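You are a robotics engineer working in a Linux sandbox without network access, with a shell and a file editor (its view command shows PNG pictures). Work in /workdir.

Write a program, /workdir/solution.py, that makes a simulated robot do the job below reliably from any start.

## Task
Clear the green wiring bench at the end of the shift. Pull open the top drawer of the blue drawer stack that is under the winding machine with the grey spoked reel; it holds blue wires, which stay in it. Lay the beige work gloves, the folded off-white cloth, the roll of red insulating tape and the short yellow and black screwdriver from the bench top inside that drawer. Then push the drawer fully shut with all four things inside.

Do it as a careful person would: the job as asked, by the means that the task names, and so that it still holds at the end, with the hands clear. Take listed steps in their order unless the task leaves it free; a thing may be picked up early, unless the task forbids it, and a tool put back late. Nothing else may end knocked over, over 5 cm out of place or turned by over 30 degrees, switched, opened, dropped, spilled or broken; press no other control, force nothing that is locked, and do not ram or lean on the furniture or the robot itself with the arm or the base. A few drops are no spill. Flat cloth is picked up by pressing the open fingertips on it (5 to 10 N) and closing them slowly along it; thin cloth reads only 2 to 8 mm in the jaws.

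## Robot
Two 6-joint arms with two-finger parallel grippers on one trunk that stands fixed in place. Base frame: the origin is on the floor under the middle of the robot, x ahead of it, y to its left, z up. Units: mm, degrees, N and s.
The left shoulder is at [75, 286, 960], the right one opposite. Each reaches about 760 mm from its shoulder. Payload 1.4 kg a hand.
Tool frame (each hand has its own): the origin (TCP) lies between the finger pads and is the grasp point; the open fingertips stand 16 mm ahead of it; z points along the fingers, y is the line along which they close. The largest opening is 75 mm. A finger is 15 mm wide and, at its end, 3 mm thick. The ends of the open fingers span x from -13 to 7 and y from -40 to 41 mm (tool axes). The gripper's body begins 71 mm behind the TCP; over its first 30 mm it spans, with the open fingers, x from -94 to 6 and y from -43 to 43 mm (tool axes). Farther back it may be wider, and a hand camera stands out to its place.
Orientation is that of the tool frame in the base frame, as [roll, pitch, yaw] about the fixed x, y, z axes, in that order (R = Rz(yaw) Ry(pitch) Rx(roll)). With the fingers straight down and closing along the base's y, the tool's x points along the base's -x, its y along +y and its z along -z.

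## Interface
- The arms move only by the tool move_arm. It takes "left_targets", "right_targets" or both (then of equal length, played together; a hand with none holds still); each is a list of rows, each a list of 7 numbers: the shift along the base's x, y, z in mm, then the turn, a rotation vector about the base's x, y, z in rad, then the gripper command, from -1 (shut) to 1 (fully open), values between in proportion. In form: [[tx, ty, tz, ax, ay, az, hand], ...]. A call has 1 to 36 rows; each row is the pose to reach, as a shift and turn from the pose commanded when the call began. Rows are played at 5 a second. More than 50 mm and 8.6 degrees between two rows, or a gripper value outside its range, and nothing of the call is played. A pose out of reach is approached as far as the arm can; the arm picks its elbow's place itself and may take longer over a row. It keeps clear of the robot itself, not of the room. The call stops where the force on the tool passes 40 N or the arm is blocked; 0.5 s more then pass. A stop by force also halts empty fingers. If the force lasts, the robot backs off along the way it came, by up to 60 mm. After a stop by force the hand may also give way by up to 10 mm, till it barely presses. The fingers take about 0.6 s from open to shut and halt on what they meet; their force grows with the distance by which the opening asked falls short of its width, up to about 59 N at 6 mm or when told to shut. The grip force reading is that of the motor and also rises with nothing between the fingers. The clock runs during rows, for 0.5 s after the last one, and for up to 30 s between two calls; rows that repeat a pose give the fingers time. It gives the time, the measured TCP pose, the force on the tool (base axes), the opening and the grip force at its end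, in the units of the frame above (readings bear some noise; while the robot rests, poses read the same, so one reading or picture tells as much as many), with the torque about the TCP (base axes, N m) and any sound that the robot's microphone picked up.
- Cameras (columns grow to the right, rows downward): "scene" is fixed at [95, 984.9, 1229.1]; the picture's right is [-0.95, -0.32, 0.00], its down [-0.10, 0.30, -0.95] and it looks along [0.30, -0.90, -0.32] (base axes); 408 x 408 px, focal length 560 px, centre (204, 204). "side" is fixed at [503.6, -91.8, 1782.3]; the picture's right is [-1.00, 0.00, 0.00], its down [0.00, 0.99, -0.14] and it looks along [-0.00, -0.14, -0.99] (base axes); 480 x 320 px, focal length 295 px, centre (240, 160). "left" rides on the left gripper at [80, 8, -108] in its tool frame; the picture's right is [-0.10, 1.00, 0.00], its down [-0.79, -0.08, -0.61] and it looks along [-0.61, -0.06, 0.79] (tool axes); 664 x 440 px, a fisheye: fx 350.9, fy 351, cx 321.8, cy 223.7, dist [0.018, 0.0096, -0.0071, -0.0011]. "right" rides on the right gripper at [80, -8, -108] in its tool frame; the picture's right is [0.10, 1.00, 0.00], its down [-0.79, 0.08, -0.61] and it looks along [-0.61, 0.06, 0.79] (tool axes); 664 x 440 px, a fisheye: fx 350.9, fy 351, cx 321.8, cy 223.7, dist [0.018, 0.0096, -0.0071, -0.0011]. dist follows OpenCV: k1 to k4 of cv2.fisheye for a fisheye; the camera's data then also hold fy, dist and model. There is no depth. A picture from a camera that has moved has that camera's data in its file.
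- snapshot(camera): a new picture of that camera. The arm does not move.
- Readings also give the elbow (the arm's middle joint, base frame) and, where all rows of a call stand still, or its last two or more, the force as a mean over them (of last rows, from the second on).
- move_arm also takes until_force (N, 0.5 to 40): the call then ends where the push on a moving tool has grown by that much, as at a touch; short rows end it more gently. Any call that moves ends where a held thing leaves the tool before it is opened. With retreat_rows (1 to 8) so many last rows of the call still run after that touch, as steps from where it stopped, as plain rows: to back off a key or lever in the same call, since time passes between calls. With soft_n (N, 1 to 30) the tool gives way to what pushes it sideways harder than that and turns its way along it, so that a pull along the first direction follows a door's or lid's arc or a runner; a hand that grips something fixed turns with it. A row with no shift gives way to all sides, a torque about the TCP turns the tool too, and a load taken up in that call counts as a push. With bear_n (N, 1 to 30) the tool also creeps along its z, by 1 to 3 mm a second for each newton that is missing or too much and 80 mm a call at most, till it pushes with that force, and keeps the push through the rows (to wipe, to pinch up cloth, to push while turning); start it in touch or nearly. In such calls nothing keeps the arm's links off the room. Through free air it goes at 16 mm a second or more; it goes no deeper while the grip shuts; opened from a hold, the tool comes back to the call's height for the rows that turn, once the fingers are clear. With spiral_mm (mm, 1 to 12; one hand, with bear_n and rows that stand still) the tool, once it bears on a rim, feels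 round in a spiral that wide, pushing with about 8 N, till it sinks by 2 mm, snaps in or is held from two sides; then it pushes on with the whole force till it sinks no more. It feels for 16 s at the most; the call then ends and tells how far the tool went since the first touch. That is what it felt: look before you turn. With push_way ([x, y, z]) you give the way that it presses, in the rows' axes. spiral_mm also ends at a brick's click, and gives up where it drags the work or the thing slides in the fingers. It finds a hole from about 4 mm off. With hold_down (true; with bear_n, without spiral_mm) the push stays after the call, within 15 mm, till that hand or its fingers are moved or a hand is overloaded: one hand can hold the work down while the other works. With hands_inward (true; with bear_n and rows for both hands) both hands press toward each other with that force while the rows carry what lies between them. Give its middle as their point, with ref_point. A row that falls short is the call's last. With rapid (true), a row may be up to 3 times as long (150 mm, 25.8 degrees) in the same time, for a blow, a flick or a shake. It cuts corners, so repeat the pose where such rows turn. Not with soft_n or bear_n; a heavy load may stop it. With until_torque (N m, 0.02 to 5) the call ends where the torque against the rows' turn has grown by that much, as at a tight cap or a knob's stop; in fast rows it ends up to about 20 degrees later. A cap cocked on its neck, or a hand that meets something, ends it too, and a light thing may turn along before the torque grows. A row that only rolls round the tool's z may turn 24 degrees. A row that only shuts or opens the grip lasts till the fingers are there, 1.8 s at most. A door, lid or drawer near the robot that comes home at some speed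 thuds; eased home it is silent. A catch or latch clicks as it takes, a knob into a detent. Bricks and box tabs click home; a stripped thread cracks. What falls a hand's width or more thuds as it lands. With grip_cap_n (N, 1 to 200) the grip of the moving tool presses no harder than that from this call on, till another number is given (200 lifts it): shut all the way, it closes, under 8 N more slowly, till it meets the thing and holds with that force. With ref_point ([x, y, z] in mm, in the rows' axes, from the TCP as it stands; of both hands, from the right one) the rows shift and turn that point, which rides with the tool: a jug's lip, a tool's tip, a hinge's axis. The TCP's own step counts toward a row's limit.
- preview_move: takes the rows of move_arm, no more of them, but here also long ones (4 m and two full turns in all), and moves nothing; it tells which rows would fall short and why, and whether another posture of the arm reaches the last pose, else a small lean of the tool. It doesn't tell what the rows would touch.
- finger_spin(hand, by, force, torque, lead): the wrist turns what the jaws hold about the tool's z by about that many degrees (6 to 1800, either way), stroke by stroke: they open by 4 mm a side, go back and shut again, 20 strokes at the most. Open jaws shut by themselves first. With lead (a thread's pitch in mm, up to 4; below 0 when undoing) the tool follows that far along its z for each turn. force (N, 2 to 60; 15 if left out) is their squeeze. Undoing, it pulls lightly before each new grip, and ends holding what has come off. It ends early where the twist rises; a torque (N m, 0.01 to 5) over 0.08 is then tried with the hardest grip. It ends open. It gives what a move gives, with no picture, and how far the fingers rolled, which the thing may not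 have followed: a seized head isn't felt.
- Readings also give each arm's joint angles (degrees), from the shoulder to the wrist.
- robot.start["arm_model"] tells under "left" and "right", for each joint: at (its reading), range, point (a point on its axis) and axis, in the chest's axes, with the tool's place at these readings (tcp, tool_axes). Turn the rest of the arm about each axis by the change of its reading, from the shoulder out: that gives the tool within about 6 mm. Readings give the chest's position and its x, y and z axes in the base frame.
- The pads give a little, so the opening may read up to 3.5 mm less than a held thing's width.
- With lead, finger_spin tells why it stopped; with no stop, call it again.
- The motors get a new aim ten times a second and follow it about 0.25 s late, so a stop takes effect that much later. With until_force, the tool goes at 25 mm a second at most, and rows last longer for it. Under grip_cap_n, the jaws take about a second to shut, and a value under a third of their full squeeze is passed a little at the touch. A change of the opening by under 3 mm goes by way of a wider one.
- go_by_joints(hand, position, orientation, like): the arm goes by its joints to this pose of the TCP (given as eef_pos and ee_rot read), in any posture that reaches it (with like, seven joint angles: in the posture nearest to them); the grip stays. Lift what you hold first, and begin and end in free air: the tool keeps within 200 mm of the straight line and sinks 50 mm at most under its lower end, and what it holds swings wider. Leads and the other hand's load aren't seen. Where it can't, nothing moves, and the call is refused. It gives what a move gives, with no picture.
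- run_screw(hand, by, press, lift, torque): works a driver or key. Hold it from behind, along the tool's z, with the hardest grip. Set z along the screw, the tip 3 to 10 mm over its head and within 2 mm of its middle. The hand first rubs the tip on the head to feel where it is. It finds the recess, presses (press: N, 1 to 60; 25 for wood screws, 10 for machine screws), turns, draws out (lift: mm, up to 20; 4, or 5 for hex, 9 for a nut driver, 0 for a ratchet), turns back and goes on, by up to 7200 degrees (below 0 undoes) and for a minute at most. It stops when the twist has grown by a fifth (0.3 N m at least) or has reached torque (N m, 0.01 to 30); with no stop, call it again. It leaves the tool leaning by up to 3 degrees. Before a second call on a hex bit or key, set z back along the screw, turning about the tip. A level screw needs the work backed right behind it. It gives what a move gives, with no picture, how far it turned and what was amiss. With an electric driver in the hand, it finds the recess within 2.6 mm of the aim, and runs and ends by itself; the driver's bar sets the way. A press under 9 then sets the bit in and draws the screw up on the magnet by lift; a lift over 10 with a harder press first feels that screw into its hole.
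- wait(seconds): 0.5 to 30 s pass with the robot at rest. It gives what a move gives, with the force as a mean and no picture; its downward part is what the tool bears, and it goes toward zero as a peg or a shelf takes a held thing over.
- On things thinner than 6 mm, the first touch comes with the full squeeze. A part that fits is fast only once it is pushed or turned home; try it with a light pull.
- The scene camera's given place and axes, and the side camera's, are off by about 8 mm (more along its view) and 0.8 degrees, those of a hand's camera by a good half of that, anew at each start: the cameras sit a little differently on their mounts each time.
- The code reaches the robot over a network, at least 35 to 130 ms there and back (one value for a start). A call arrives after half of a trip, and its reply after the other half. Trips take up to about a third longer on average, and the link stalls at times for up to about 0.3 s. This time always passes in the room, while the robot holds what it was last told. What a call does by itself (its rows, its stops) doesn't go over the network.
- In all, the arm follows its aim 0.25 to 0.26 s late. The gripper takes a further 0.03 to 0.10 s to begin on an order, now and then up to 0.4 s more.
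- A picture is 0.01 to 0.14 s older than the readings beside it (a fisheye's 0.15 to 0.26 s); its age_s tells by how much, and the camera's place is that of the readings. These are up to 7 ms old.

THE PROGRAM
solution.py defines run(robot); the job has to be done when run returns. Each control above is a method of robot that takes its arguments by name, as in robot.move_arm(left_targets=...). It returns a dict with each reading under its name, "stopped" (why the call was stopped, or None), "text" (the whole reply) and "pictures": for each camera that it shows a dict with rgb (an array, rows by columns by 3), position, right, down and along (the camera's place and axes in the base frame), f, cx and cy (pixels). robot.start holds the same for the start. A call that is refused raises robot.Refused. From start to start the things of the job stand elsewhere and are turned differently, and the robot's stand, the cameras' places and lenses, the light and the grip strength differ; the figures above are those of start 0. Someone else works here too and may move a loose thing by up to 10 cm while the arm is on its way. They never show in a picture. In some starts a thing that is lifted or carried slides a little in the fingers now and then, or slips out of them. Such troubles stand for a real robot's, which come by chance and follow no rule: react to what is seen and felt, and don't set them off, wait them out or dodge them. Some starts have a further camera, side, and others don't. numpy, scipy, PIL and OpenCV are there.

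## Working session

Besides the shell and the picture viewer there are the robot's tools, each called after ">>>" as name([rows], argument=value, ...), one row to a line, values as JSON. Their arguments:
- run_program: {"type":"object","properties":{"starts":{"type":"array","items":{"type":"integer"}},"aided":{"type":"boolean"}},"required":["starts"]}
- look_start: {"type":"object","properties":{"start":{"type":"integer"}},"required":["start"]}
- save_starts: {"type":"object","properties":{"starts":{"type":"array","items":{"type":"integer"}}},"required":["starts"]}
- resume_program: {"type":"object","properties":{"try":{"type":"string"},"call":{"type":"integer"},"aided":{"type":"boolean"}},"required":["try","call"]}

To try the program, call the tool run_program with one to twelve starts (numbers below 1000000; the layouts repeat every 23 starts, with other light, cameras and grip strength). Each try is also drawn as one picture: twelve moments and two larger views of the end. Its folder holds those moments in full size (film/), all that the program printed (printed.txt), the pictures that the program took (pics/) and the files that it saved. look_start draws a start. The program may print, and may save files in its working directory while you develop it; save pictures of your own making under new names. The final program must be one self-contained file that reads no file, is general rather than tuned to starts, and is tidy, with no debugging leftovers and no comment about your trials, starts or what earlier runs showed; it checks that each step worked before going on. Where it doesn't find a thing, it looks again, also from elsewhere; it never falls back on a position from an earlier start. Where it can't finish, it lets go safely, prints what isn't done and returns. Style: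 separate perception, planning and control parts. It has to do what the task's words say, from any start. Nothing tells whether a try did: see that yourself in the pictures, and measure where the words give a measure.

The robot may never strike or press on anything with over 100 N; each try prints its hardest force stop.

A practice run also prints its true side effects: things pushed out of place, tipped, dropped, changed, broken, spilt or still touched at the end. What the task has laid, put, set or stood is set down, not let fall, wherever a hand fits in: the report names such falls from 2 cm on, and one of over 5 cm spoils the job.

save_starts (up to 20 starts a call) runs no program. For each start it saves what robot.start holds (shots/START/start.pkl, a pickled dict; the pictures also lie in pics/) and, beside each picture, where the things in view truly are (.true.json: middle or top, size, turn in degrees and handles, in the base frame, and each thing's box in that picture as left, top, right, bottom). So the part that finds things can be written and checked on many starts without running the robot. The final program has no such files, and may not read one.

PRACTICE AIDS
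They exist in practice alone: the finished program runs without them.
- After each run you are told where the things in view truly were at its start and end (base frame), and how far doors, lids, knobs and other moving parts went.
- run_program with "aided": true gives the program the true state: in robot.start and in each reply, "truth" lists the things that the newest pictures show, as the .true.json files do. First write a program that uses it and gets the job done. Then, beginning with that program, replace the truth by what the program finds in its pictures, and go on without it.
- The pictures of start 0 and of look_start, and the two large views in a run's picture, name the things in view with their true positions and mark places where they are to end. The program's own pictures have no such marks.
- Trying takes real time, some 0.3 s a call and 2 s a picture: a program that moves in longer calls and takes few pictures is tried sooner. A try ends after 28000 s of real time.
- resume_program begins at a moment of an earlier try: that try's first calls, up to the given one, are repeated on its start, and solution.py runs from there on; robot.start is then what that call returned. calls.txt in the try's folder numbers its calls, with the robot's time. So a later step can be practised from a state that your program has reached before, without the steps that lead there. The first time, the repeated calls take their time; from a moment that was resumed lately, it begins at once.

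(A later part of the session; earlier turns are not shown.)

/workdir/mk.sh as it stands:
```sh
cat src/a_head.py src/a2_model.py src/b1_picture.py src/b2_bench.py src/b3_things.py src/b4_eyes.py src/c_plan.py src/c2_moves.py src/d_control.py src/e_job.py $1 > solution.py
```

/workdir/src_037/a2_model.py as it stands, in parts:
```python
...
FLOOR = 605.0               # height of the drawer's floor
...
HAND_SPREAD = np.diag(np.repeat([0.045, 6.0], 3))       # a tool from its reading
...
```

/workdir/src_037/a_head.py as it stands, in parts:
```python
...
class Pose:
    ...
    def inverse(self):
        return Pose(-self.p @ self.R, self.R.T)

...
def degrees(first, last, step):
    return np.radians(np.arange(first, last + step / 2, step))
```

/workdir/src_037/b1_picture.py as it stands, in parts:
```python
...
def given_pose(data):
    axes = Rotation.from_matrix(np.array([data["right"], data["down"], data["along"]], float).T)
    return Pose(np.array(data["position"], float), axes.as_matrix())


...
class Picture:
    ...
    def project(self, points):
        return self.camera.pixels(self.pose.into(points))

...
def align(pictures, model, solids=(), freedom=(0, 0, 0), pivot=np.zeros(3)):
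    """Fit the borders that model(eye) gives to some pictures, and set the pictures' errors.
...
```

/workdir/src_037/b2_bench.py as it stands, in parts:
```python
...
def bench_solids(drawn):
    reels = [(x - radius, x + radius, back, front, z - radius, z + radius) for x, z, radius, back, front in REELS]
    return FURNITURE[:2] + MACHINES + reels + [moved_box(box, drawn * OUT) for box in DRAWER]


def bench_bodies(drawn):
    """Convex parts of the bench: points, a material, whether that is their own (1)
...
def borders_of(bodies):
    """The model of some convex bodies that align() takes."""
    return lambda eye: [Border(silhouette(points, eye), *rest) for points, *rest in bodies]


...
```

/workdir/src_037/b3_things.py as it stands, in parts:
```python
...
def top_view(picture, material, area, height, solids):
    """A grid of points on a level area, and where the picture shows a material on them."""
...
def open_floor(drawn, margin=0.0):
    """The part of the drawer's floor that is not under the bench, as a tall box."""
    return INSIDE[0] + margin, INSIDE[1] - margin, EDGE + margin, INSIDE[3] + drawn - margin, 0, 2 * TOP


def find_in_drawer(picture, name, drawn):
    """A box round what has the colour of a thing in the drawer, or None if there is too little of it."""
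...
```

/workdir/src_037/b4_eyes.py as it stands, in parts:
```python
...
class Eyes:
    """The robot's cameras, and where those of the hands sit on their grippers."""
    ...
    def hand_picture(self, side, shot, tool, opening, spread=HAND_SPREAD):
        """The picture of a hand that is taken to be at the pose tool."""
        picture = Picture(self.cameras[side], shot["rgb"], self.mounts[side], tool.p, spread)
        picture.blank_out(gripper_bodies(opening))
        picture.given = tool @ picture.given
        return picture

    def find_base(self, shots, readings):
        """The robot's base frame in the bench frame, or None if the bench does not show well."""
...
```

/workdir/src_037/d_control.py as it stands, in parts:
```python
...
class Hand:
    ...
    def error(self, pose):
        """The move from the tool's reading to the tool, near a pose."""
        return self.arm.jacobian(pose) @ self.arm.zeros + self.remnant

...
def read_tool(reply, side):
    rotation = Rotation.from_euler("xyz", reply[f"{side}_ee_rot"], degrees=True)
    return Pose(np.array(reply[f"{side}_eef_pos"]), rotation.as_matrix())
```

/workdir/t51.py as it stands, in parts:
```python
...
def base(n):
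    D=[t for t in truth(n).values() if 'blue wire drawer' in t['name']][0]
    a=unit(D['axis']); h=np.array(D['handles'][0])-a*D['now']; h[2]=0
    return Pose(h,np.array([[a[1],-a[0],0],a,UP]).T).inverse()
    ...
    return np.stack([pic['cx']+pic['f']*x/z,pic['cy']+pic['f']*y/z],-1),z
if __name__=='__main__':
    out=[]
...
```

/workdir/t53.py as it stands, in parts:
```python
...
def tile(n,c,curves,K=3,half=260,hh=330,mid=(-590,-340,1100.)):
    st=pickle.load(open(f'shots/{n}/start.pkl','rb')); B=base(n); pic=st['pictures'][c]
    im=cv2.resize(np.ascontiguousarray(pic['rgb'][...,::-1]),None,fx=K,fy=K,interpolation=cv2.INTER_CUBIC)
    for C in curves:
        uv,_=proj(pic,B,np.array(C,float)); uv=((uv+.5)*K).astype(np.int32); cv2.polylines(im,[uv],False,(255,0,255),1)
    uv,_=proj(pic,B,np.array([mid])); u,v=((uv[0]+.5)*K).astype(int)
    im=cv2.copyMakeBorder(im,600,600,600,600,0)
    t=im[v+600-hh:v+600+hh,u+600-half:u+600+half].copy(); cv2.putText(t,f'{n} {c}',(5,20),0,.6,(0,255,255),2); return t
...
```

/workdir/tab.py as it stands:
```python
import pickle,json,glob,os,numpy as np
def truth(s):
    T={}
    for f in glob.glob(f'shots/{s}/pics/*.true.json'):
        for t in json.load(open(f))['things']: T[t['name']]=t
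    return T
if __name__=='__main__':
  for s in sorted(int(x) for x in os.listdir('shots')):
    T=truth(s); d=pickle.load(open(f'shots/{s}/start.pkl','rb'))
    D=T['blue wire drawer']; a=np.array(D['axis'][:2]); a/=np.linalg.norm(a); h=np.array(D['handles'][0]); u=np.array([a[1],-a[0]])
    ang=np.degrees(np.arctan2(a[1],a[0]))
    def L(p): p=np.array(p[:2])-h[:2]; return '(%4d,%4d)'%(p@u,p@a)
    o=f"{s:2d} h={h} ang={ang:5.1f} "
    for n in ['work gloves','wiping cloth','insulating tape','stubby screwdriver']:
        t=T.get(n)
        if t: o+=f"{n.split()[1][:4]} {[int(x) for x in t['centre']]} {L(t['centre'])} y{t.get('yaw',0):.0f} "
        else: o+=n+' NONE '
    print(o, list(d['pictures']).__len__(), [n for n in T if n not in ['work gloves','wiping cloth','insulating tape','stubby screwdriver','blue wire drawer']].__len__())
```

View /workdir/v/a.png

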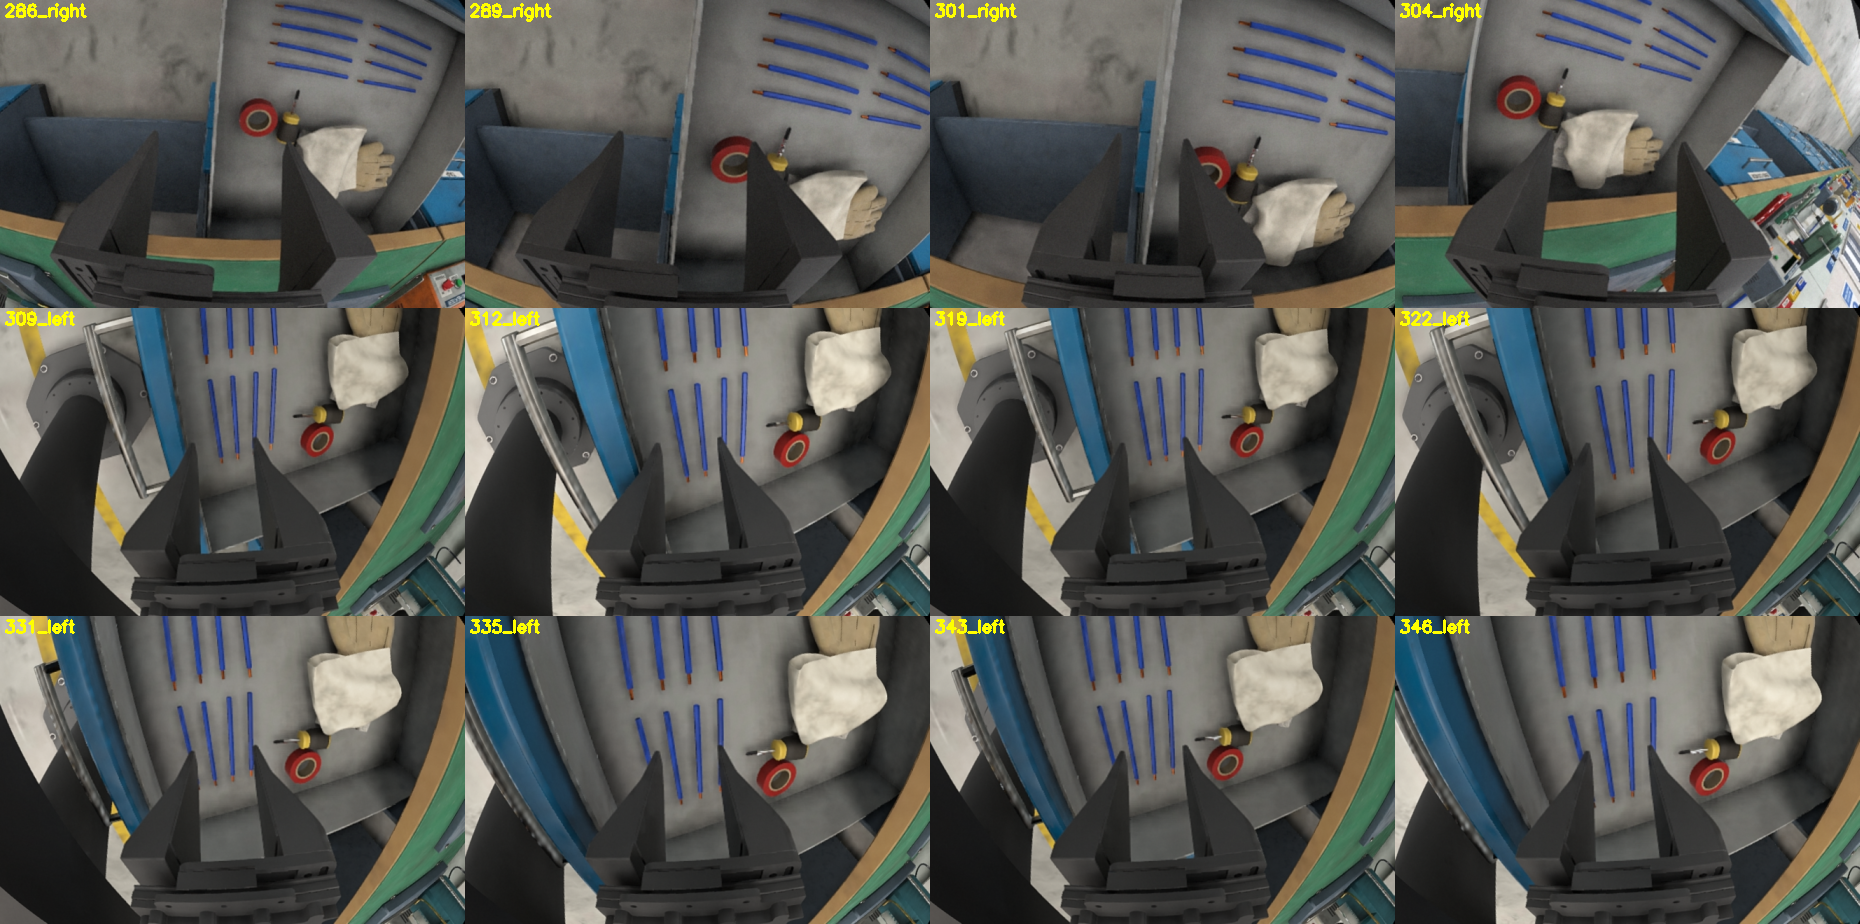

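```bash
cd /workdir && python vw.py 037_start255 "2:14" 0.7 4; cat src/b2_bench.py; grep -n "def find_in_drawer" -B3 -A32 src/b3_things.py; grep -n "def align" -A60 src/b1_picture.py
```

```text
12
# =============================================================================
# Perception: the gripper and the bench
# =============================================================================

def finger_line(side, opening):
    """The outline of a finger in the tool frame, clockwise as the hand's camera sees it."""
    return (FINGER * [1, side, 1] + [0, side * opening / 2, 0])[::side]


def gripper_bodies(opening):
    half = opening / 2 + 27
    return [finger_line(-1, opening), finger_line(1, opening), box_corners((-94, 8, -half, half, -101, -58))]


def find_mount(camera, data, tool, opening):
    """The pose of a hand's camera in the tool frame, from where it shows the fingers."""
    given = tool.inverse() @ given_pose(data)
    picture = Picture(camera, data["rgb"], given, given.p, MOUNT_SPREAD)
    align([picture], lambda eye: [Border(finger_line(side, opening), "dark") for side in (-1, 1)])
    return picture.pose


def bench_solids(drawn):
    reels = [(x - radius, x + radius, back, front, z - radius, z + radius) for x, z, radius, back, front in REELS]
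    return FURNITURE[:2] + MACHINES + reels + [moved_box(box, drawn * OUT) for box in DRAWER]


def bench_bodies(drawn):
    """Convex parts of the bench: points, a material, whether that is their own (1)
    or the one round them (-1), and whether they belong to the top drawer."""
    bar = rings(np.outer([-1, 1], BAR[0] * ALONG), BAR[1], ALONG)
    bodies = [(box_corners(MAT), "green", 1, False), (box_corners(BOARD), "wood", 1, False),
              (box_corners(MACHINES[0]), "green", -1, False), (box_corners(MACHINES[1]), "green", -1, False),
              (rings([FLANGE[:3]], FLANGE[3], OUT), "wood", 1, False), (box_corners(STACK), "blue", 1, False),
              (box_corners(DRAWER[0]) + drawn * OUT, "blue", 1, True),
              (box_corners(LABELS[0]) + drawn * OUT, "blue", -1, True), (bar + [0, drawn, HANDLE], "blue", -1, True)]
    for drop in np.arange(3) * HANDLES[1]:
        bodies += [(box_corners(LABELS[1]) - drop * UP, "blue", -1, False),
                   (bar + (HANDLES[0] - drop) * UP, "blue", -1, False)]
    return bodies


def borders_of(bodies):
    """The model of some convex bodies that align() takes."""
    return lambda eye: [Border(silhouette(points, eye), *rest) for points, *rest in bodies]


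def guess_bench(pictures):
    """The bench's pose in the pictures' frame to a few centimetres, by trying all against patches of colour."""
    def patch(xs, ys, zs, material, sign):
        return np.array(list(itertools.product(xs, ys, zs)), float), material, sign

    along = np.arange(-800, 250, 100)
    patches = [patch(along, [-50, -110], [800], "green", 1), patch(along, [10, 50], [800], "green", -1),
               patch([-300, -200, -100, 0, 100, 190, -620, -720], [-225], [820], "green", -1),
               patch([-400, -470, -540], [-190, -420], [800], "green", 1),
               patch([-190, -120, 120, 190], [-38], [700, 600, 500], "blue", 1),
               patch([-270, -350, -450], [-38], [700, 600, 500], "blue", -1),
               patch([-290, -228, -166], [-252], [940, 1000, 1060], "wood", 1)]
    weights = [1.0 if picture.camera.bend is None else 0.5 for picture in pictures]
    maps = [{name: cv2.GaussianBlur(np.nan_to_num(picture.maps[name]), (0, 0), 2 / weight ** 2)
             for name in ("green", "blue", "wood")} for picture, weight in zip(pictures, weights)]

    def scores(places):
        total = np.zeros(len(places))
        cos, sin = np.cos(places[:, 2:]), np.sin(places[:, 2:])
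        for points, material, sign in patches:
            x, y, z = points.T
            world = np.stack([places[:, :1] + cos * x - sin * y, places[:, 1:2] + sin * x + cos * y, z + 0 * cos], -1)
            for picture, colours, weight in zip(pictures, maps, weights):
                total += sign * weight * np.nansum(sample(colours[material], picture.project(world)), 1)
        return total

    places = np.stack(grid(np.arange(100, 900, 50), np.arange(-700, 701, 50), degrees(-20, 200, 7.5)), -1)
    in_front = np.sin(places[:, 2]) * places[:, 0] - np.cos(places[:, 2]) * places[:, 1]
    places = places[(in_front > 200) & (np.hypot(places[:, 0], places[:, 1]) < 950)]
    around = np.stack(grid(*[(-1, 0, 1)] * 3), -1) * [50, 50, 0.13]
    for keep, scale in ((40, 0.5), (10, 0.25), (4, 0.12), (1, 0.0)):
        places = places[np.argsort(-scores(places))[:keep]]
        places = np.unique((places[:, None] + scale * around).reshape(-1, 3), axis=0)
    return level_pose([*places[0, :2], 0], places[0, 2])


221-    return INSIDE[0] + margin, INSIDE[1] - margin, EDGE + margin, INSIDE[3] + drawn - margin, 0, 2 * TOP
222-
223-
224:def find_in_drawer(picture, name, drawn):
225-    """A box round what has the colour of a thing in the drawer, or None if there is too little of it."""
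226-    material, least_area = TELLTALES[name]
227-    area = np.add(open_floor(drawn, 12)[:4], (0, 0, -50, 0))
228-    points, mask = top_view(picture, material, area, FLOOR + 12, bench_solids(drawn))
229-    if mask.sum() * GRID ** 2 < least_area:
230-        return None
231-    return box_round(np.percentile(points[mask], (3, 97), axis=0), 8)
232-
233-
218:def align(pictures, model, solids=(), freedom=(0, 0, 0), pivot=np.zeros(3)):
219-    """Fit the borders that model(eye) gives to some pictures, and set the pictures' errors.
220-
221-    The loose borders may move by about as much as freedom tells. Returns their move
222-    (x, y, turn) and how many points fit on the fixed borders and on the loose ones.
223-    """
224-    views = [Edges(picture, model(picture.pose.p), solids, pivot) for picture in pictures]
225-    spread = linalg.block_diag(np.diag(freedom), *(picture.spread for picture in pictures))
226-    columns = [np.r_[0:3, 3 + 6 * i:9 + 6 * i] for i in range(len(views))]
227-    states = [view.search(spread[np.ix_(mine, mine)]) for view, mine in zip(views, columns)]
228-    for reach in (14, 10, 7, 5, 4, 4):
229-        normal, pull, fits = np.eye(len(spread)), np.zeros(len(spread)), np.zeros(2, int)
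230-        for view, mine, state in zip(views, columns, states):
231-            jacobian, misses, trust = view.misses(state, reach)
232-            rows = jacobian @ spread[mine] * trust[:, None] / EDGE_NOISE
233-            normal += rows.T @ rows
234-            pull += rows.T @ ((misses + jacobian @ state) * trust / EDGE_NOISE)
235-            fits += np.bincount(view.loose[trust > 0.6], minlength=2)
236-        solution = spread @ np.linalg.solve(normal, pull)
237-        states = [solution[mine] for mine in columns]
238-    for picture, state in zip(pictures, states):
239-        picture.error = state[3:]
240-    return states[0][:3], fits
241-
242-
```

View /workdir/v/a.png

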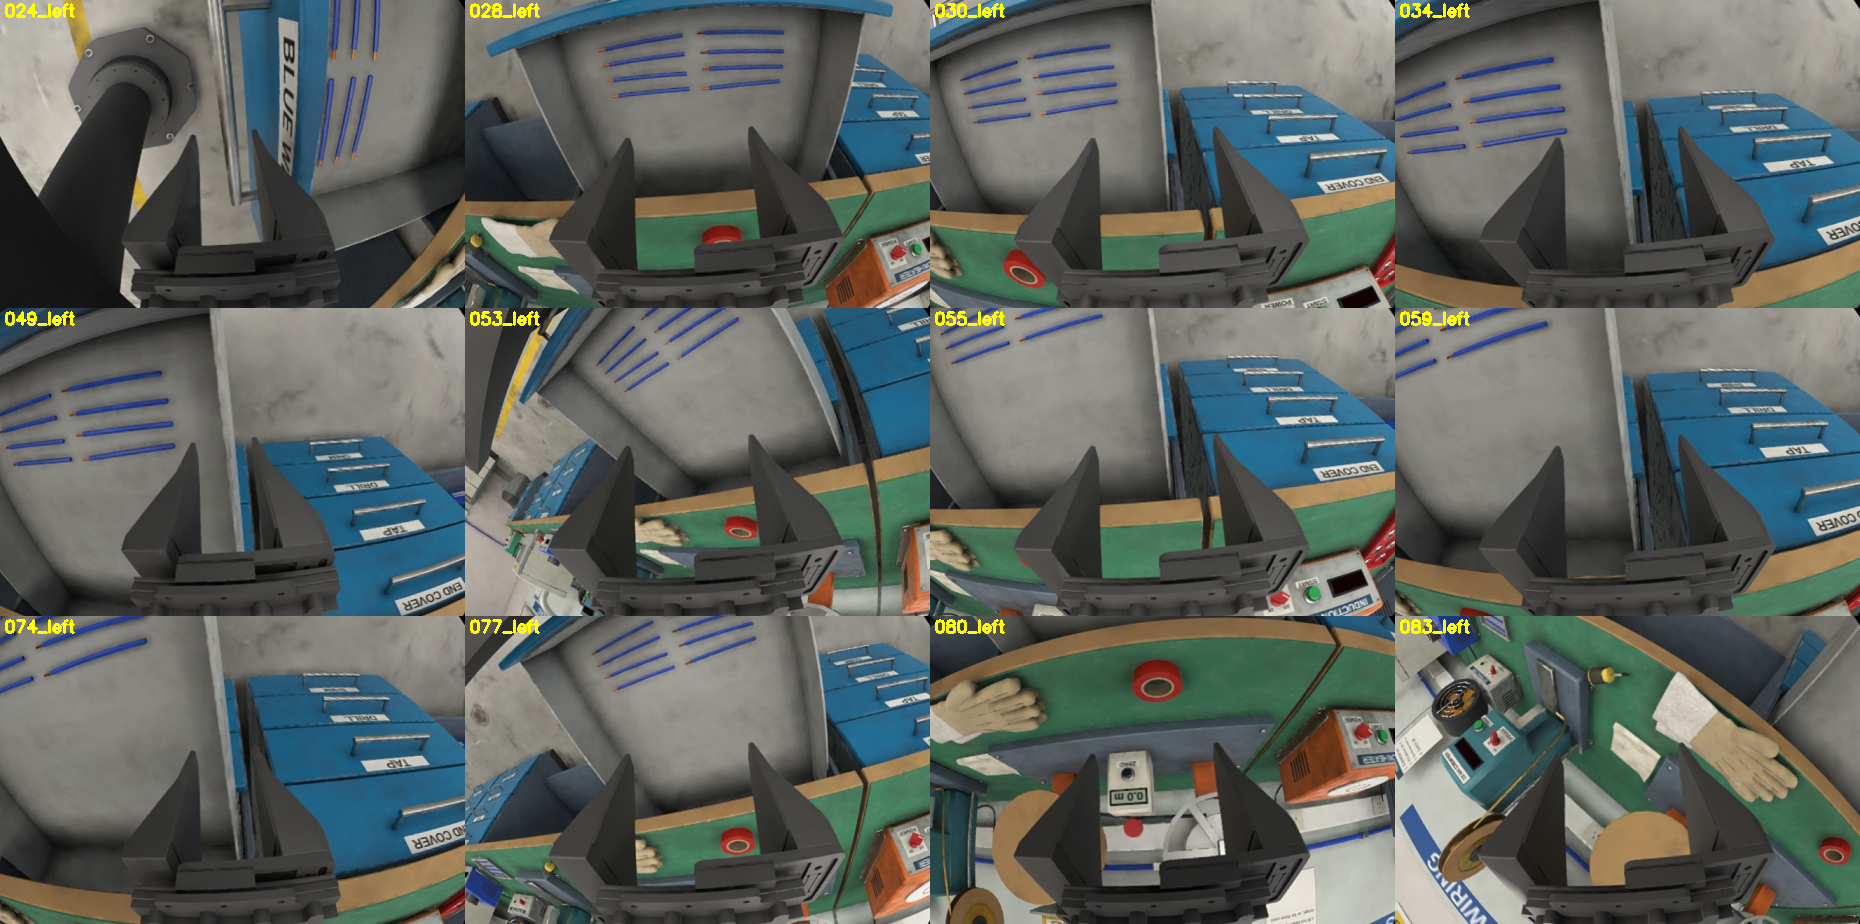

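```bash
cd /workdir && cat src/b4_eyes.py; cat runs/037_start255/pics/028_left.json; echo; grep -n "def top_view" -A22 src/b3_things.py; grep -n "TELLTALES =" -A4 src/*.py; sed -n 1,110p src/b1_picture.py; ls shots | tr '\n' ' '
```

```text
# =============================================================================
# Perception: the cameras
# =============================================================================

class Eyes:
    """The robot's cameras, and where those of the hands sit on their grippers."""

    def __init__(self, robot):
        self.robot = robot
        start, shots = robot.start, robot.start["pictures"]
        self.cameras = {name: Camera(shot) for name, shot in shots.items()}
        self.mounts = {side: find_mount(self.cameras[side], shots[side], read_tool(start, side),
                                        start[f"{side}_opening"]) for side in SIDES}

    def shoot(self, name):
        return self.robot.snapshot(camera=name)["pictures"][name]

    def fixed_picture(self, name, shot, base):
        given = base @ given_pose(shot)
        return Picture(self.cameras[name], shot["rgb"], given, given.p, FIXED_SPREAD)

    def hand_picture(self, side, shot, tool, opening, spread=HAND_SPREAD):
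        """The picture of a hand that is taken to be at the pose tool."""
        picture = Picture(self.cameras[side], shot["rgb"], self.mounts[side], tool.p, spread)
        picture.blank_out(gripper_bodies(opening))
        picture.given = tool @ picture.given
        return picture

    def find_base(self, shots, readings):
        """The robot's base frame in the bench frame, or None if the bench does not show well."""
        def pictures(base):
            return [self.hand_picture(name, shot, base @ read_tool(readings, name), readings[f"{name}_opening"])
                    if name in SIDES else self.fixed_picture(name, shot, base) for name, shot in shots.items()]

        model = borders_of([(*body[:3], True) for body in bench_bodies(0)])
        base = guess_bench(pictures(level_pose(np.zeros(3), 0))).inverse()
        for freedom in ((25, 25, 0.05), (15, 15, 0.03)):
            move, fits = align(pictures(base), model, bench_solids(0), freedom)
            base = level_pose([*move[:2], 0], move[2]).inverse() @ base
        return base if fits.sum() > 500 else None


{"position": [281.4, 192.1, 980.8], "right": [0.1114, 0.9938, 0.0024], "down": [0.7262, -0.0831, 0.6824], "along": [0.6784, -0.0743, -0.731], "f": 350.9, "cx": 321.8, "cy": 223.7, "fy": 351.0, "dist": [0.018, 0.0096, -0.0071, -0.0011], "model": "fisheye", "age_s": 0.235}
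135:def top_view(picture, material, area, height, solids):
136-    """A grid of points on a level area, and where the picture shows a material on them."""
137-    points = level_grid(area, height, GRID)
138-    shown = picture.look_up(material, points) > 0.5
139-    shown &= unit(picture.pose.p - points)[..., 2] > 0.3
140-    shown[shown] = ~hidden(points[shown], picture.pose.p, solids)
141-    return points, shown
142-
143-
144-def likeness(picture, shape, places, solids=()):
145-    """For each place (x, y, turn) and each part of a shape that lies there on the bench:
146-    how much of it the picture shows, and how much of it looks right."""
147-    axes = turn(places[:, 2:] * UP)
148-    origins = np.c_[places[:, :2], np.full(len(places), TOP)][:, None]
149-    shown, right = [], []
150-    for material, sign, points, normals in shape.parts:
151-        points = points @ np.swapaxes(axes, 1, 2) + origins
152-        weights = ((unit(picture.pose.p - origins) @ axes)[:, 0] @ normals.T).clip(1e-6)
153-        values = picture.look_up(material, points)
154-        weights *= (np.isfinite(values) & ~hidden(points, picture.pose.p, solids)) / weights.sum(1, keepdims=True)
155-        shown.append(weights.sum(1))
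156-        right.append(np.nansum(weights * (values if sign > 0 else 1 - values), 1))
157-    return np.array(shown).T, np.array(right).T
src/b3_things.py:9:TELLTALES = {"gloves": ("beige", 3000), "cloth": ("cream", 2500), "tape": ("red", 500),     # colour, square mm
src/b3_things.py-10-             "screwdriver": ("yellow", 90), "wires": ("violet", 1500)}
src/b3_things.py-11-
src/b3_things.py-12-
src/b3_things.py-13-@dataclass
# =============================================================================
# Perception: pictures, and fitting known edges to them
# =============================================================================

def ramp(value, zero, one):
    return np.clip((value - zero) / (one - zero), 0, 1)


def sample(image, pixels):
    """Values of an image at pixels (column, row) of any array shape; nan outside it."""
    flat = np.nan_to_num(pixels.reshape(-1, 2), nan=-9.0)
    return ndimage.map_coordinates(image, flat.T[::-1], order=1, cval=np.nan).reshape(pixels.shape[:-1])


def hues(rgb):
    """Brightness, and the logarithms of red and of blue against green."""
    rgb = cv2.GaussianBlur(np.asarray(rgb, np.float32), (0, 0), 0.8) + 4
    return rgb[..., 1], np.log(rgb[..., 0] / rgb[..., 1]), np.log(rgb[..., 2] / rgb[..., 1])


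def given_pose(data):
    axes = Rotation.from_matrix(np.array([data["right"], data["down"], data["along"]], float).T)
    return Pose(np.array(data["position"], float), axes.as_matrix())


class Camera:
    """A camera's lens, and its colour cast as the greys of its first picture show it."""

    def __init__(self, data):
        self.focal = np.array([data["f"], data.get("fy", data["f"])])
        self.middle = np.array([data["cx"], data["cy"]]) - 0.5
        self.bend = np.r_[np.array(data["dist"])[::-1], 1.0] if "dist" in data else None
        light, red, blue = hues(data["rgb"])
        self.cast = np.array([0.0, -0.05])
        for reach in (0.16, 0.1, 0.07):
            grey = (np.hypot(red - self.cast[0], blue - self.cast[1]) < reach) & (light > 60) & (light < 235)
            if grey.sum() > 500:
                self.cast = np.array([np.median(red[grey]), np.median(blue[grey])])

    def pixels(self, seen):
        """Pixels of points in the camera's frame; nan for those behind the lens."""
        if self.bend is None:
            plane = seen[..., :2] / np.where(seen[..., 2:] > 1, seen[..., 2:], np.nan)
        else:
            radius = np.linalg.norm(seen[..., :2], axis=-1, keepdims=True) + 1e-9
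            angle = np.arctan2(radius, seen[..., 2:])
            angle = np.where(angle < 1.5, angle, np.nan)
            plane = seen[..., :2] / radius * angle * np.polyval(self.bend, angle ** 2)
        return plane * self.focal + self.middle

    def colour_maps(self, rgb):
        """How much each pixel looks like each material."""
        light, red, blue = hues(rgb)
        red, blue = red - self.cast[0], blue - self.cast[1]
        warmth = red - blue
        green = ramp(red, -0.12, -0.28) * ramp(blue, 0.02, -0.10)
        shade = light / np.median(light[green > 0.8] if np.sum(green > 0.8) > 500 else light)
        plain = ramp(red, -0.14, -0.05) * ramp(blue, 0.08, 0.04) * ramp(warmth, 0.30, 0.20)
        beige = ramp(warmth, 0.15, 0.23) * ramp(warmth, 0.52, 0.44) * ramp(red, -0.02, 0.04) * ramp(blue, -0.07, -0.11)
        white = plain * ramp(shade, 0.6, 0.85)
        return {
            "green": green, "grey": plain, "white": white, "beige": beige,
            "pale": np.maximum(white, beige), "ground": np.maximum(green, 0.7 * white),
            "blue": ramp(red, -0.20, -0.45) * ramp(blue, 0.08, 0.18),
            "violet": ramp(blue + 0.3 * red, 0.12, 0.26),
            "wood": ramp(warmth, 0.18, 0.44) * ramp(red, -0.05, 0.05) * ramp(red, 0.55, 0.40),
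            "red": ramp(red, 0.20, 0.40) * ramp(blue, -0.32, -0.20),
            "yellow": ramp(-blue - 1.7 * red, 0.06, 0.22) * ramp(red, -0.12, -0.02) * ramp(blue, -0.28, -0.42),
            "cream": plain * ramp(warmth, 0.035, 0.075) * ramp(warmth, 0.22, 0.16) * ramp(shade, 0.6, 0.8),
            "dark": -1.5 * np.log(light),
        }


class Picture:
    """A picture as colour maps, with the camera's pose.

    That is off from the given one by an error: a turn about a pivot and a shift,
    which are expected to be as large as spread tells. align() finds the error.
    """

    def __init__(self, camera, rgb, given, pivot, spread):
        self.camera, self.given, self.pivot, self.spread = camera, given, pivot, spread
        self.error = np.zeros(6)
        self.maps = camera.colour_maps(rgb)

    @property
    def pose(self):
        return self.placed(self.error)

    def placed(self, error):
        swing = turn(error[:3])
        return Pose(self.pivot + swing @ (self.given.p - self.pivot) + error[3:], swing @ self.given.R)

    def project(self, points):
        return self.camera.pixels(self.pose.into(points))

    def look_up(self, material, points):
        return sample(self.maps[material], self.project(points))

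    def blank_out(self, bodies):
        """Forget what the picture shows where some convex bodies are."""
        mask = np.zeros(self.maps["dark"].shape, np.uint8)
        for body in bodies:
            pixels = self.project(trace(silhouette(body, self.pose.p)))
            cv2.fillPoly(mask, [pixels[np.isfinite(pixels[:, 0])].astype(np.int32)], 1)
        mask = cv2.dilate(mask, np.ones((9, 9), np.uint8)) > 0
        for image in self.maps.values():
            image[mask] = np.nan


0 1 10 11 12 13 14 15 16 17 18 19 2 20 21 22 23 24 25 26 27 28 29 3 30 31 32 33 34 35 36 37 38 39 4 5 6 7 8 9 
```

>>> save_starts(starts=[255])

```text
shots/255: start.pkl, pics/000_scene.true.json, pics/000_right.true.json, pics/000_left.true.json, pics/000_side.true.json
```

```bash
cd /workdir && cat > t55.py <<'EOF'
from t51 import *
from PIL import Image
np.set_printoptions(precision=1,suppress=True,linewidth=200)
n=255; run_='037_start255'
class R: start=pickle.load(open(f'shots/{n}/start.pkl','rb'))
eyes=Eyes(R); B=eyes.find_base(R.start['pictures'],R.start); print(B.p,base(n).p)
def load(name):
    d=json.load(open(f'runs/{run_}/pics/{name}.json')); d['rgb']=np.array(Image.open(f'runs/{run_}/pics/{name}.png').convert('RGB')); return d
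def picture(name,drawn):
    side=name[4:]; d=load(name)
    given=read_tool(R.start,side).inverse()@given_pose(R.start['pictures'][side])
    tool=B@given_pose(d)@given.inverse()
    p=eyes.hand_picture(side,d,tool,75)
    move,fits=align([p],borders_of(bench_bodies(drawn)),bench_solids(drawn),(0,5,0))
    return p,move,fits
if __name__=='__main__':
    T=[]
    for name,drawn in eval(sys.argv[1]):
        p,move,fits=picture(name,drawn)
        area=np.add(open_floor(drawn,12)[:4],(0,0,-50,0))
        pts,mask=top_view(p,'violet',area,FLOOR+12,bench_solids(drawn))
        print(name,drawn,move,fits,np.degrees(p.error[:3]),p.error[3:],'area',mask.sum()*16,np.round(find_in_drawer(p,'wires',drawn) or 0))
        im=np.ascontiguousarray(load(name)['rgb'][...,::-1])
        for u,v in p.project(pts[mask]): cv2.circle(im,(int(u),int(v)),1,(0,255,255),-1)
        cv2.putText(im,f'{name} {drawn}',(5,430),0,.6,(0,255,255),2); T.append(im)
    while len(T)%3: T.append(T[0]*0)
    cv2.imwrite('v/a.png',np.vstack([np.hstack(T[i:i+3]) for i in range(0,len(T),3)]))
EOF
python t55.py "[('028_left',270),('028_left',280),('028_left',290),('053_left',380),('077_left',400),('304_right',300)]"
```

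```text
[-186.2  530.5    0. ] [-190.  531.    0.]
028_left 270 [0.  5.5 0. ] [205 149] [ 3.2 -0.4  0.5] [-0.6 -2.4  7. ] area 8656 [-136.  148.   68.  180.  609.  625.]
028_left 280 [ 0.  -2.5  0. ] [206 146] [ 3.3 -0.4  0.6] [-3.2 -0.4  8.9] area 8496 [-136.  148.   68.  180.  609.  625.]
028_left 290 [  0. -14.   0.] [204 157] [ 2.2 -0.5  0.7] [-1.9 -0.2  4.2] area 8464 [-132.  148.   68.  176.  609.  625.]
053_left 380 [0.  6.8 0. ] [162  33] [1.9 1.  0.6] [-3.4 -5.5 -0.1] area 6864 [-128.  140.  176.  288.  609.  625.]
077_left 400 [ 0.  -2.3  0. ] [217  26] [ 2.1 -0.2  0.8] [-1.5 -1.9  3.3] area 6992 [-136.  144.  188.  300.  609.  625.]
304_right 300 [0.  1.7 0. ] [141  11] [-0.7 -1.8  0.5] [ 1.5 -2.   3.6] area 8688 [-179.  144.   -7.  216.  609.  625.]
```

View /workdir/v/a.png

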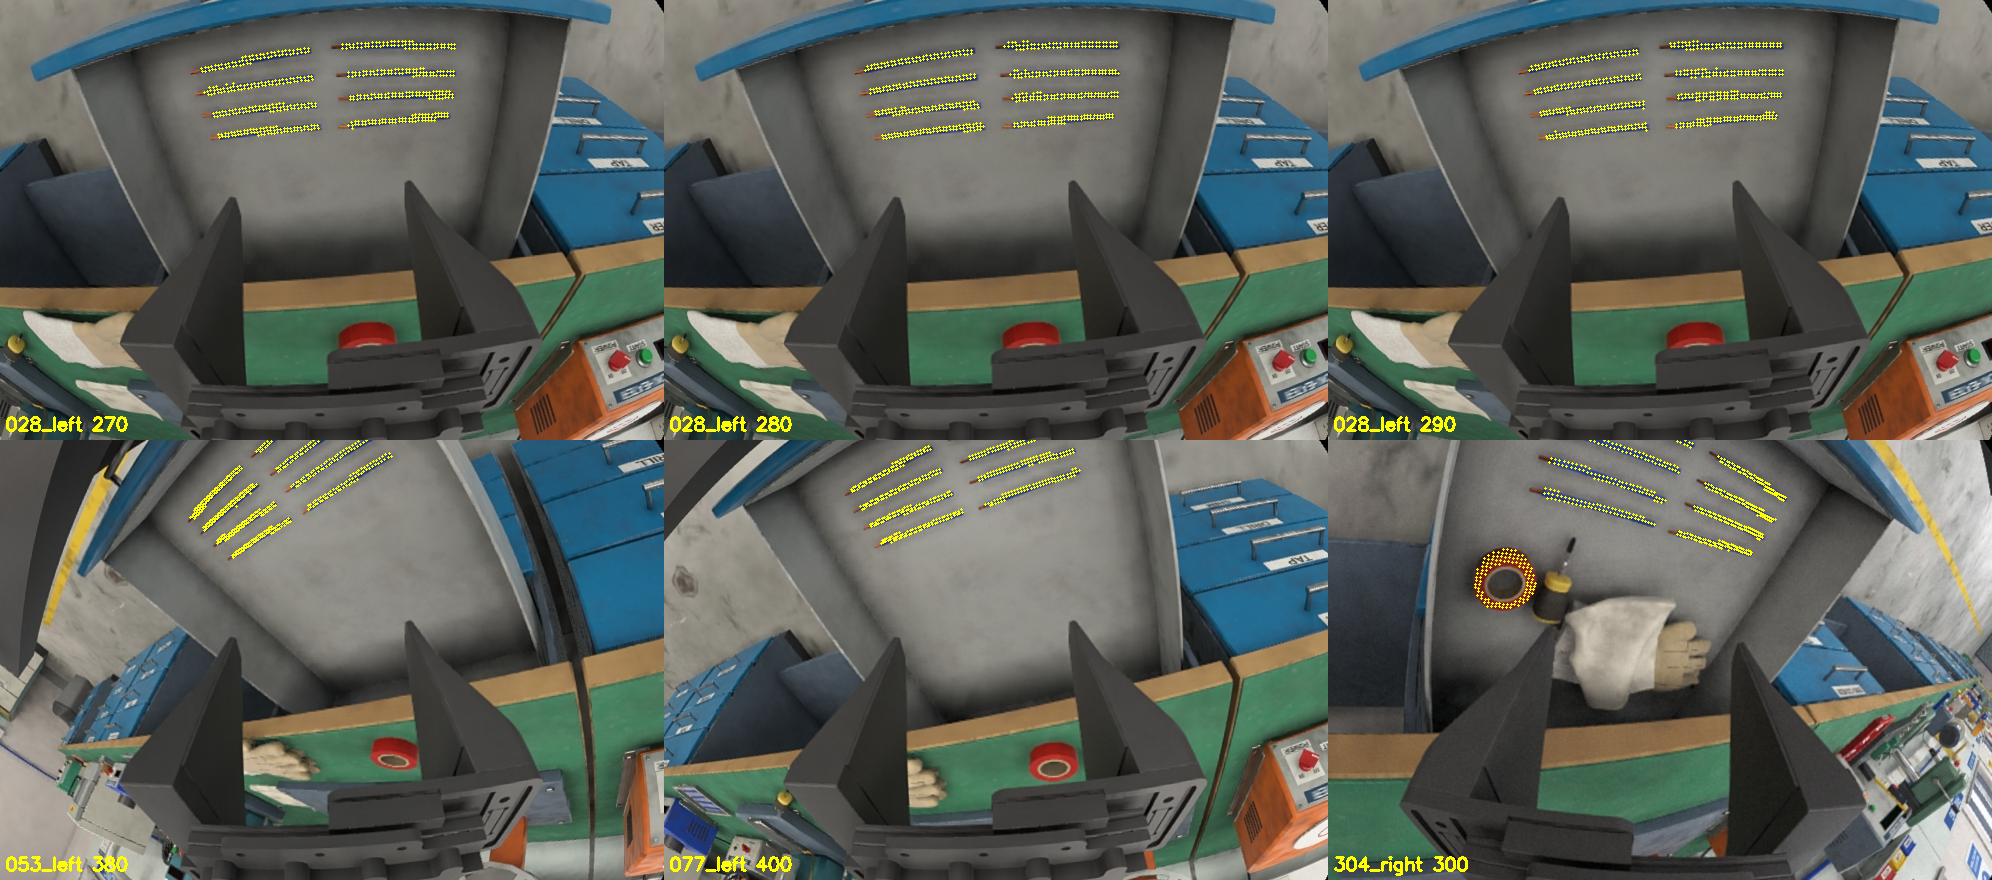

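```bash
cd /workdir && cat > t56.py <<'EOF'
from t55 import *
def pic2(name,drawn,doubt,spread):
    side=name[4:]; d=load(name)
    given=read_tool(R.start,side).inverse()@given_pose(R.start['pictures'][side])
    tool=B@given_pose(d)@given.inverse()
    p=eyes.hand_picture(side,d,tool,35 if doubt==10 else 75,spread)
    move,fits=align([p],borders_of(bench_bodies(drawn)),bench_solids(drawn),(0,doubt,0))
    return p,move,fits
for name,true,doubt in [('024_left',277,10),('030_left',277,5),('034_left',277,5),('049_left',387,10),('053_left',387,5),('055_left',387,5),('059_left',387,5),('074_left',400,10),('077_left',400,5),('286_right',400,5),('289_right',400,5),('301_right',305,10),('304_right',305,5),('309_left',305,5),('312_left',305,5)]:
    out=[]
    for off in (-45,-30,-15,-5,0,10):
        p,m,f=pic2(name,true+off,doubt,HAND_SPREAD*0.7); out.append('%+d>%+.0f(%d,%d)'%(off,off+m[1],*f))
    print(name,*out)
EOF
python t56.py; sh mk.sh src/x_dev.py
```

```text
[-186.2  530.5    0. ] [-190.  531.    0.]
024_left -45>-49(107,50) -30>-2(105,112) -15>-1(106,116) -5>-0(103,109) +0>+0(103,111) +10>+1(103,109)
030_left -45>-51(120,34) -30>-25(114,43) -15>-21(117,43) -5>-18(118,38) +0>-3(119,18) +10>+0(119,19)
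034_left -45>-52(61,39) -30>-25(66,1) -15>-15(64,0) -5>-3(65,1) +0>-1(65,1) +10>+10(64,0)
049_left -45>-57(29,63) -30>-55(29,31) -15>-39(30,16) -5>-6(30,4) +0>-5(30,4) +10>-3(31,4)
053_left -45>-46(162,8) -30>-26(146,20) -15>-14(162,17) -5>+2(160,31) +0>+4(161,33) +10>+7(161,33)
055_left -45>-45(191,0) -30>-30(191,0) -15>-15(191,0) -5>-5(191,0) +0>+0(191,0) +10>+10(191,0)
059_left -45>-45(72,0) -30>-30(72,0) -15>-15(72,0) -5>-5(72,0) +0>+0(72,0) +10>+10(72,0)
074_left -45>-45(109,0) -30>-30(109,0) -15>-15(109,0) -5>-5(109,0) +0>+0(109,0) +10>+10(109,0)
077_left -45>-45(216,0) -30>-27(217,4) -15>-8(217,22) -5>-5(216,24) +0>-3(217,25) +10>+1(210,26)
286_right -45>-50(148,8) -30>-27(149,8) -15>-19(145,8) -5>-5(145,0) +0>+0(145,0) +10>+10(145,0)
289_right -45>-45(82,0) -30>-30(82,0) -15>-15(82,0) -5>-5(82,0) +0>+0(82,0) +10>+10(82,0)
301_right -45>-62(142,27) -30>-30(142,0) -15>-15(142,0) -5>-5(142,0) +0>+0(142,0) +10>+10(142,0)
304_right -45>-42(141,6) -30>-19(140,11) -15>-14(142,8) -5>-3(143,10) +0>-2(141,11) +10>+9(140,11)
309_left -45>-44(225,47) -30>-29(243,28) -15>-13(243,56) -5>-12(245,55) +0>+10(240,77) +10>+12(242,57)
312_left -45>-42(168,57) -30>-37(157,57) -15>-15(158,58) -5>-12(145,59) +0>-3(145,38) +10>+12(177,67)
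```

>>> run_program(starts=[255], aided=true)

```text
start 255: the program ran to its end; ended at 561 s after 311 calls; force stops 1, the hardest at 43 N; side effects: none; picture: runs/039_start255/film.png
truly, at the start (base frame, mm): blue wire drawer middle [746.0, 190.0, 641.0], slid to 0.0 (shut 0.0, open 400.0); work gloves middle [604.0, -67.0, 813.0], turned 90.0 degrees; wiping cloth middle [830.0, -230.0, 803.0], its own corners [[896.0, -296.0, 801.0], [897.0, -290.0, 803.0], [893.0, -291.0, 804.0], [889.0, -295.0, 806.0]], 27% lying open; insulating tape middle [610.0, 212.0, 809.0], turned -60.0 degrees; stubby screwdriver middle [628.0, -319.0, 816.0], turned 124.0 degrees
truly, at the end (base frame, mm): blue wire drawer middle [746.0, 190.0, 641.0], slid to 0.0 (shut 0.0, open 400.0); work gloves middle [890.0, 241.0, 632.0], turned 86.0 degrees; wiping cloth middle [882.0, 187.0, 659.0], its own corners [[856.0, 166.0, 643.0], [899.0, 155.0, 660.0], [943.0, 146.0, 639.0], [942.0, 137.0, 644.0]], 22% lying open; insulating tape middle [815.0, 41.0, 614.0], turned -137.0 degrees; stubby screwdriver middle [804.0, 90.0, 619.0], turned 176.0 degrees
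truly, parts that move: blue wire drawer slides from 0 (shut) to 400 (open) mm: 0 at the start, 0 to 400 on the way, 0 at the end; lead coiler zero button slides from 0 (shut) to 4 (open) mm: -0 at the start, -0 to -0 on the way, -0 at the end; gland drawer slides from 0 (shut) to 400 (open) mm: 0 at the start, 0 to 0 on the way, 0 at the end; bearing heater power switch turns from 0 (shut) to 90 (open) degrees: 0 at the start, 0 to 0 on the way, 0 at the end; solder drawer slides from 0 (shut) to 400 (open) mm: 0 at the start, 0 to 0 on the way, 0 at the end; bearing heater start button slides from 0 (shut) to 4 (open) mm: -0 at the start, -0 to -0 on the way, -0 at the end; lead coiler crank turns from 0 (shut) to 360 (open) degrees: 0 at the start, 0 to 0 on the way, 0 at the end; terminal crimper power switch turns from 0 (shut) to 90 (open) degrees: 0 at the start, 0 to 0 on the way, 0 at the end
the drawer has not gone along with the hand
the cloth is out of reach
! #273 494s l n3 d=[  1.4  27.9 -29. ] p=[ -0.  234.3 772.1] F=[-0.8  0.9  2.9] o=35.9 g=0 stopped in row 2 (left hand): the force on the tool passed its limit at 43 N (the readings
the left arm was stopped: stopped in row 2 (left hand): the force on the tool passed its limit at 43 N (the readings are from after the stop); the commanded pose is now the measured one
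! #302 542s l n2 d=[-0. -3. -0.] p=[ -1.5  -4.9 701.3] F=[0.2 7.9 5. ] o=10.7 g=29  heard:thud
The bench is cleared and the drawer is shut.
clock 561.4 calls 311
```

```bash
cd /workdir && sh mk.sh; grep -n "look \|in drawer wires\|^--\|^==\|grip\|^the\|plan_slide\|plan_pull\|plan_drawer" runs/039_start255/log.txt | sed -E 's/ at \[[^]]*\]//; s/ sum .* drawn/ drawn/; s/ +/ /g; s/\([^)]*t[0-9]+\)//g' | cut -c1-130 | awk 'NR<=34 || NR>=72'
```

```text
2:-- open_drawer #0
3: plan_pull 12.0 s171 [ 0. 286. 739. 90.] [-44. 69. 135. 19. 6. 46.]
4: plan_pull 13.2 s58 [-55. 285. 733. 90.] [ 68. 45. 92. 12. 4. -24.]
8: look 0 #4 l fits [378 157] d [ 1.8 -0.2 -0.2] [ 0.4 -0.8 -4.6] drawn 0.0 0.0
10: look 1 #6 l fits [388 162] d [0.1 0.1 0. ] [-0.4 -0.4 0.1] drawn 0.0 0.0
15: grip handle 11.5
21: look 2 #16 l fits [114 110] d [-0.2 -0.9 0.8] [ 0.3 -0.6 3.2] drawn 277.5 275.9
22:-- search_drawer wires #16
25: look 3 #19 l fits [202 148] d [ 0.9 -0.1 -0.1] [-1.6 -3. 4.8] drawn 275.9 275.9
26: in drawer wires 8656 [-132. 148. 68. 180.]        
27:-- slide_drawer 380 #19
28: plan_slide 0.4 s70 [220. 234. 761. 0.] [ 19. 55. 103. 52. 3. 19.]
29: plan_slide 0.9 s42 [-220. 224. 762. 0.] [42. 49. 87. 52. 0. 43.]
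31: look 4 #21 l fits [120 37] d [-0.8 -0.5 0.6] [-7. -1.1 6.7] drawn 262.2 275.9
34: look 5 #24 l fits [65 2] d [-0.1 0.1 -0. ] [ 1.5 2.4 -0.2] drawn 257.3 275.9
42: grip wall 4.0
48: look 6 #37 l fits [28 19] d [ 0.2 0.2 -0.2] [1.4 7.1 2. ] drawn 355.0 395.1
49:-- search_drawer wires #37
52: look 7 #40 l fits [212 0] d [-0.1 -0.1 0.1] [-1.1 -3.6 -1.7] drawn 355.0 395.1
53: in drawer wires 6800 [-136. 144. 180. 292.]        
54:the drawer has not gone along with the hand
55:-- slide_drawer 380 #40
56: plan_slide 0.0 s111 [220. 145. 762. 0.] [16. 50. 89. 51. 0. 16.]
57: plan_slide 0.0 s57 [-220. 165. 762. 0.] [37. 40. 71. 59. 0. 37.]
59: look 8 #42 l fits [210 0] d [-0.5 0.2 0.2] [-4. 0.1 0.6] drawn 355.0 395.1
62: look 9 #45 l fits [74 0] d [-0. -0. 0.1] [ 0.8 -0.2 1.3] drawn 355.0 395.1
68: grip wall 4.0
75: look 10 #57 l fits [105 0] d [ 0.1 0.2 -0.1] [-0.4 1.5 -1. ] drawn 362.6 400.0
76:-- search_drawer wires #57
79: look 11 #60 l fits [213 0] d [-0. -0.2 0.2] [-0.6 -3.7 -1.9] drawn 362.6 400.0
80: in drawer wires 7168 [-136. 144. 188. 296.]        
81:-- search_bench gloves #60
83: look 12 #62 l fits [505 0] d [-0.1 -0.1 -0.2] [ 3.2 -0.2 -5.1] drawn 362.6 400.0
86: look 13 #64 l fits [430 0] d [-0.5 -1. 0.1] [ 7.2 -4.1 -5.5] drawn 362.6 400.0
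318: look 33 #237 r fits [271 0] d [ 0.1 0.9 -0.1] [-1.1 12.7 -6.5] drawn 350.6 400.0
324:-- search_drawer cloth #242
327: look 34 #245 r fits [232 0] d [-0.2 0.4 0.5] [ 0.1 6.3 -4. ] drawn 350.6 400.0
330:-- shut_drawer #245
331:-- slide_drawer 260 #245
332: plan_slide 0.0 s131 [220. 120. 762. 0.] [15. 46. 81. 54. 0. 15.]
333: plan_slide 0.0 s51 [-220. 120. 762. 0.] [34. 32. 55. 67. 0. 34.]
335: look 35 #247 r fits [146 7] d [ 0. 0.3 -0.1] [-1.9 4.8 -0.1] drawn 349.1 400.0
338: look 36 #250 r fits [84 0] d [ 0.1 0.3 -0. ] [ 0.6 -0.3 -2.7] drawn 349.1 400.0
346: grip wall 4.0
353: look 37 #264 r fits [142 0] d [-0.1 0.2 -0.3] [-0.4 4.6 -3.9] drawn 265.9 321.4
354:-- search_drawer wires #264
357: look 38 #267 r fits [141 7] d [ 0.4 0.9 -0.4] [-2.9 4.3 -4.2] drawn 266.5 321.4
358: in drawer wires 7840 [-180. 140. 4. 188.]        
359: plan_drawer 4.3 s210 [ 0. 47. 727. 90.] [-29. 34. 119. -50. 25. 74.]
360: plan_drawer 6.1 s49 [-62. 41. 724. 90.] [ 53. 20. 76. -28. -17. -65.]
364: look 39 #271 l fits [220 44] d [-0.1 -0.4 0.6] [2.6 1.4 1.2] drawn 261.1 321.4
367:the left arm was stopped: stopped in row 2 (left hand): the force on the tool passed its limit at 43 N (the readings are from 
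370:-- shut_drawer #275
371: plan_drawer 4.1 s210 [ 0. 47. 727. 90.] [-29. 34. 119. -50. 25. 74.]
372: plan_drawer 4.1 s210 [ 0. 47. 727. 90.] [-29. 34. 119. -50. 25. 74.]
373: plan_drawer 5.8 s49 [-62. 41. 724. 90.] [ 53. 20. 76. -28. -17. -65.]
376: look 40 #278 l fits [235 121] d [ 0.2 -0.1 -0.2] [ 3.9 -4.5 0.1] drawn 275.6 278.2
379: look 41 #281 l fits [157 125] d [-0. -0.3 0.1] [1.7 1.8 5.2] drawn 277.2 278.2
386: grip handle 11.1
410: look 42 #310 l fits [496 184] d [ 0.1 0.6 -0.5] [-2.7 0.2 -0.5] drawn -0.9 0.0
```

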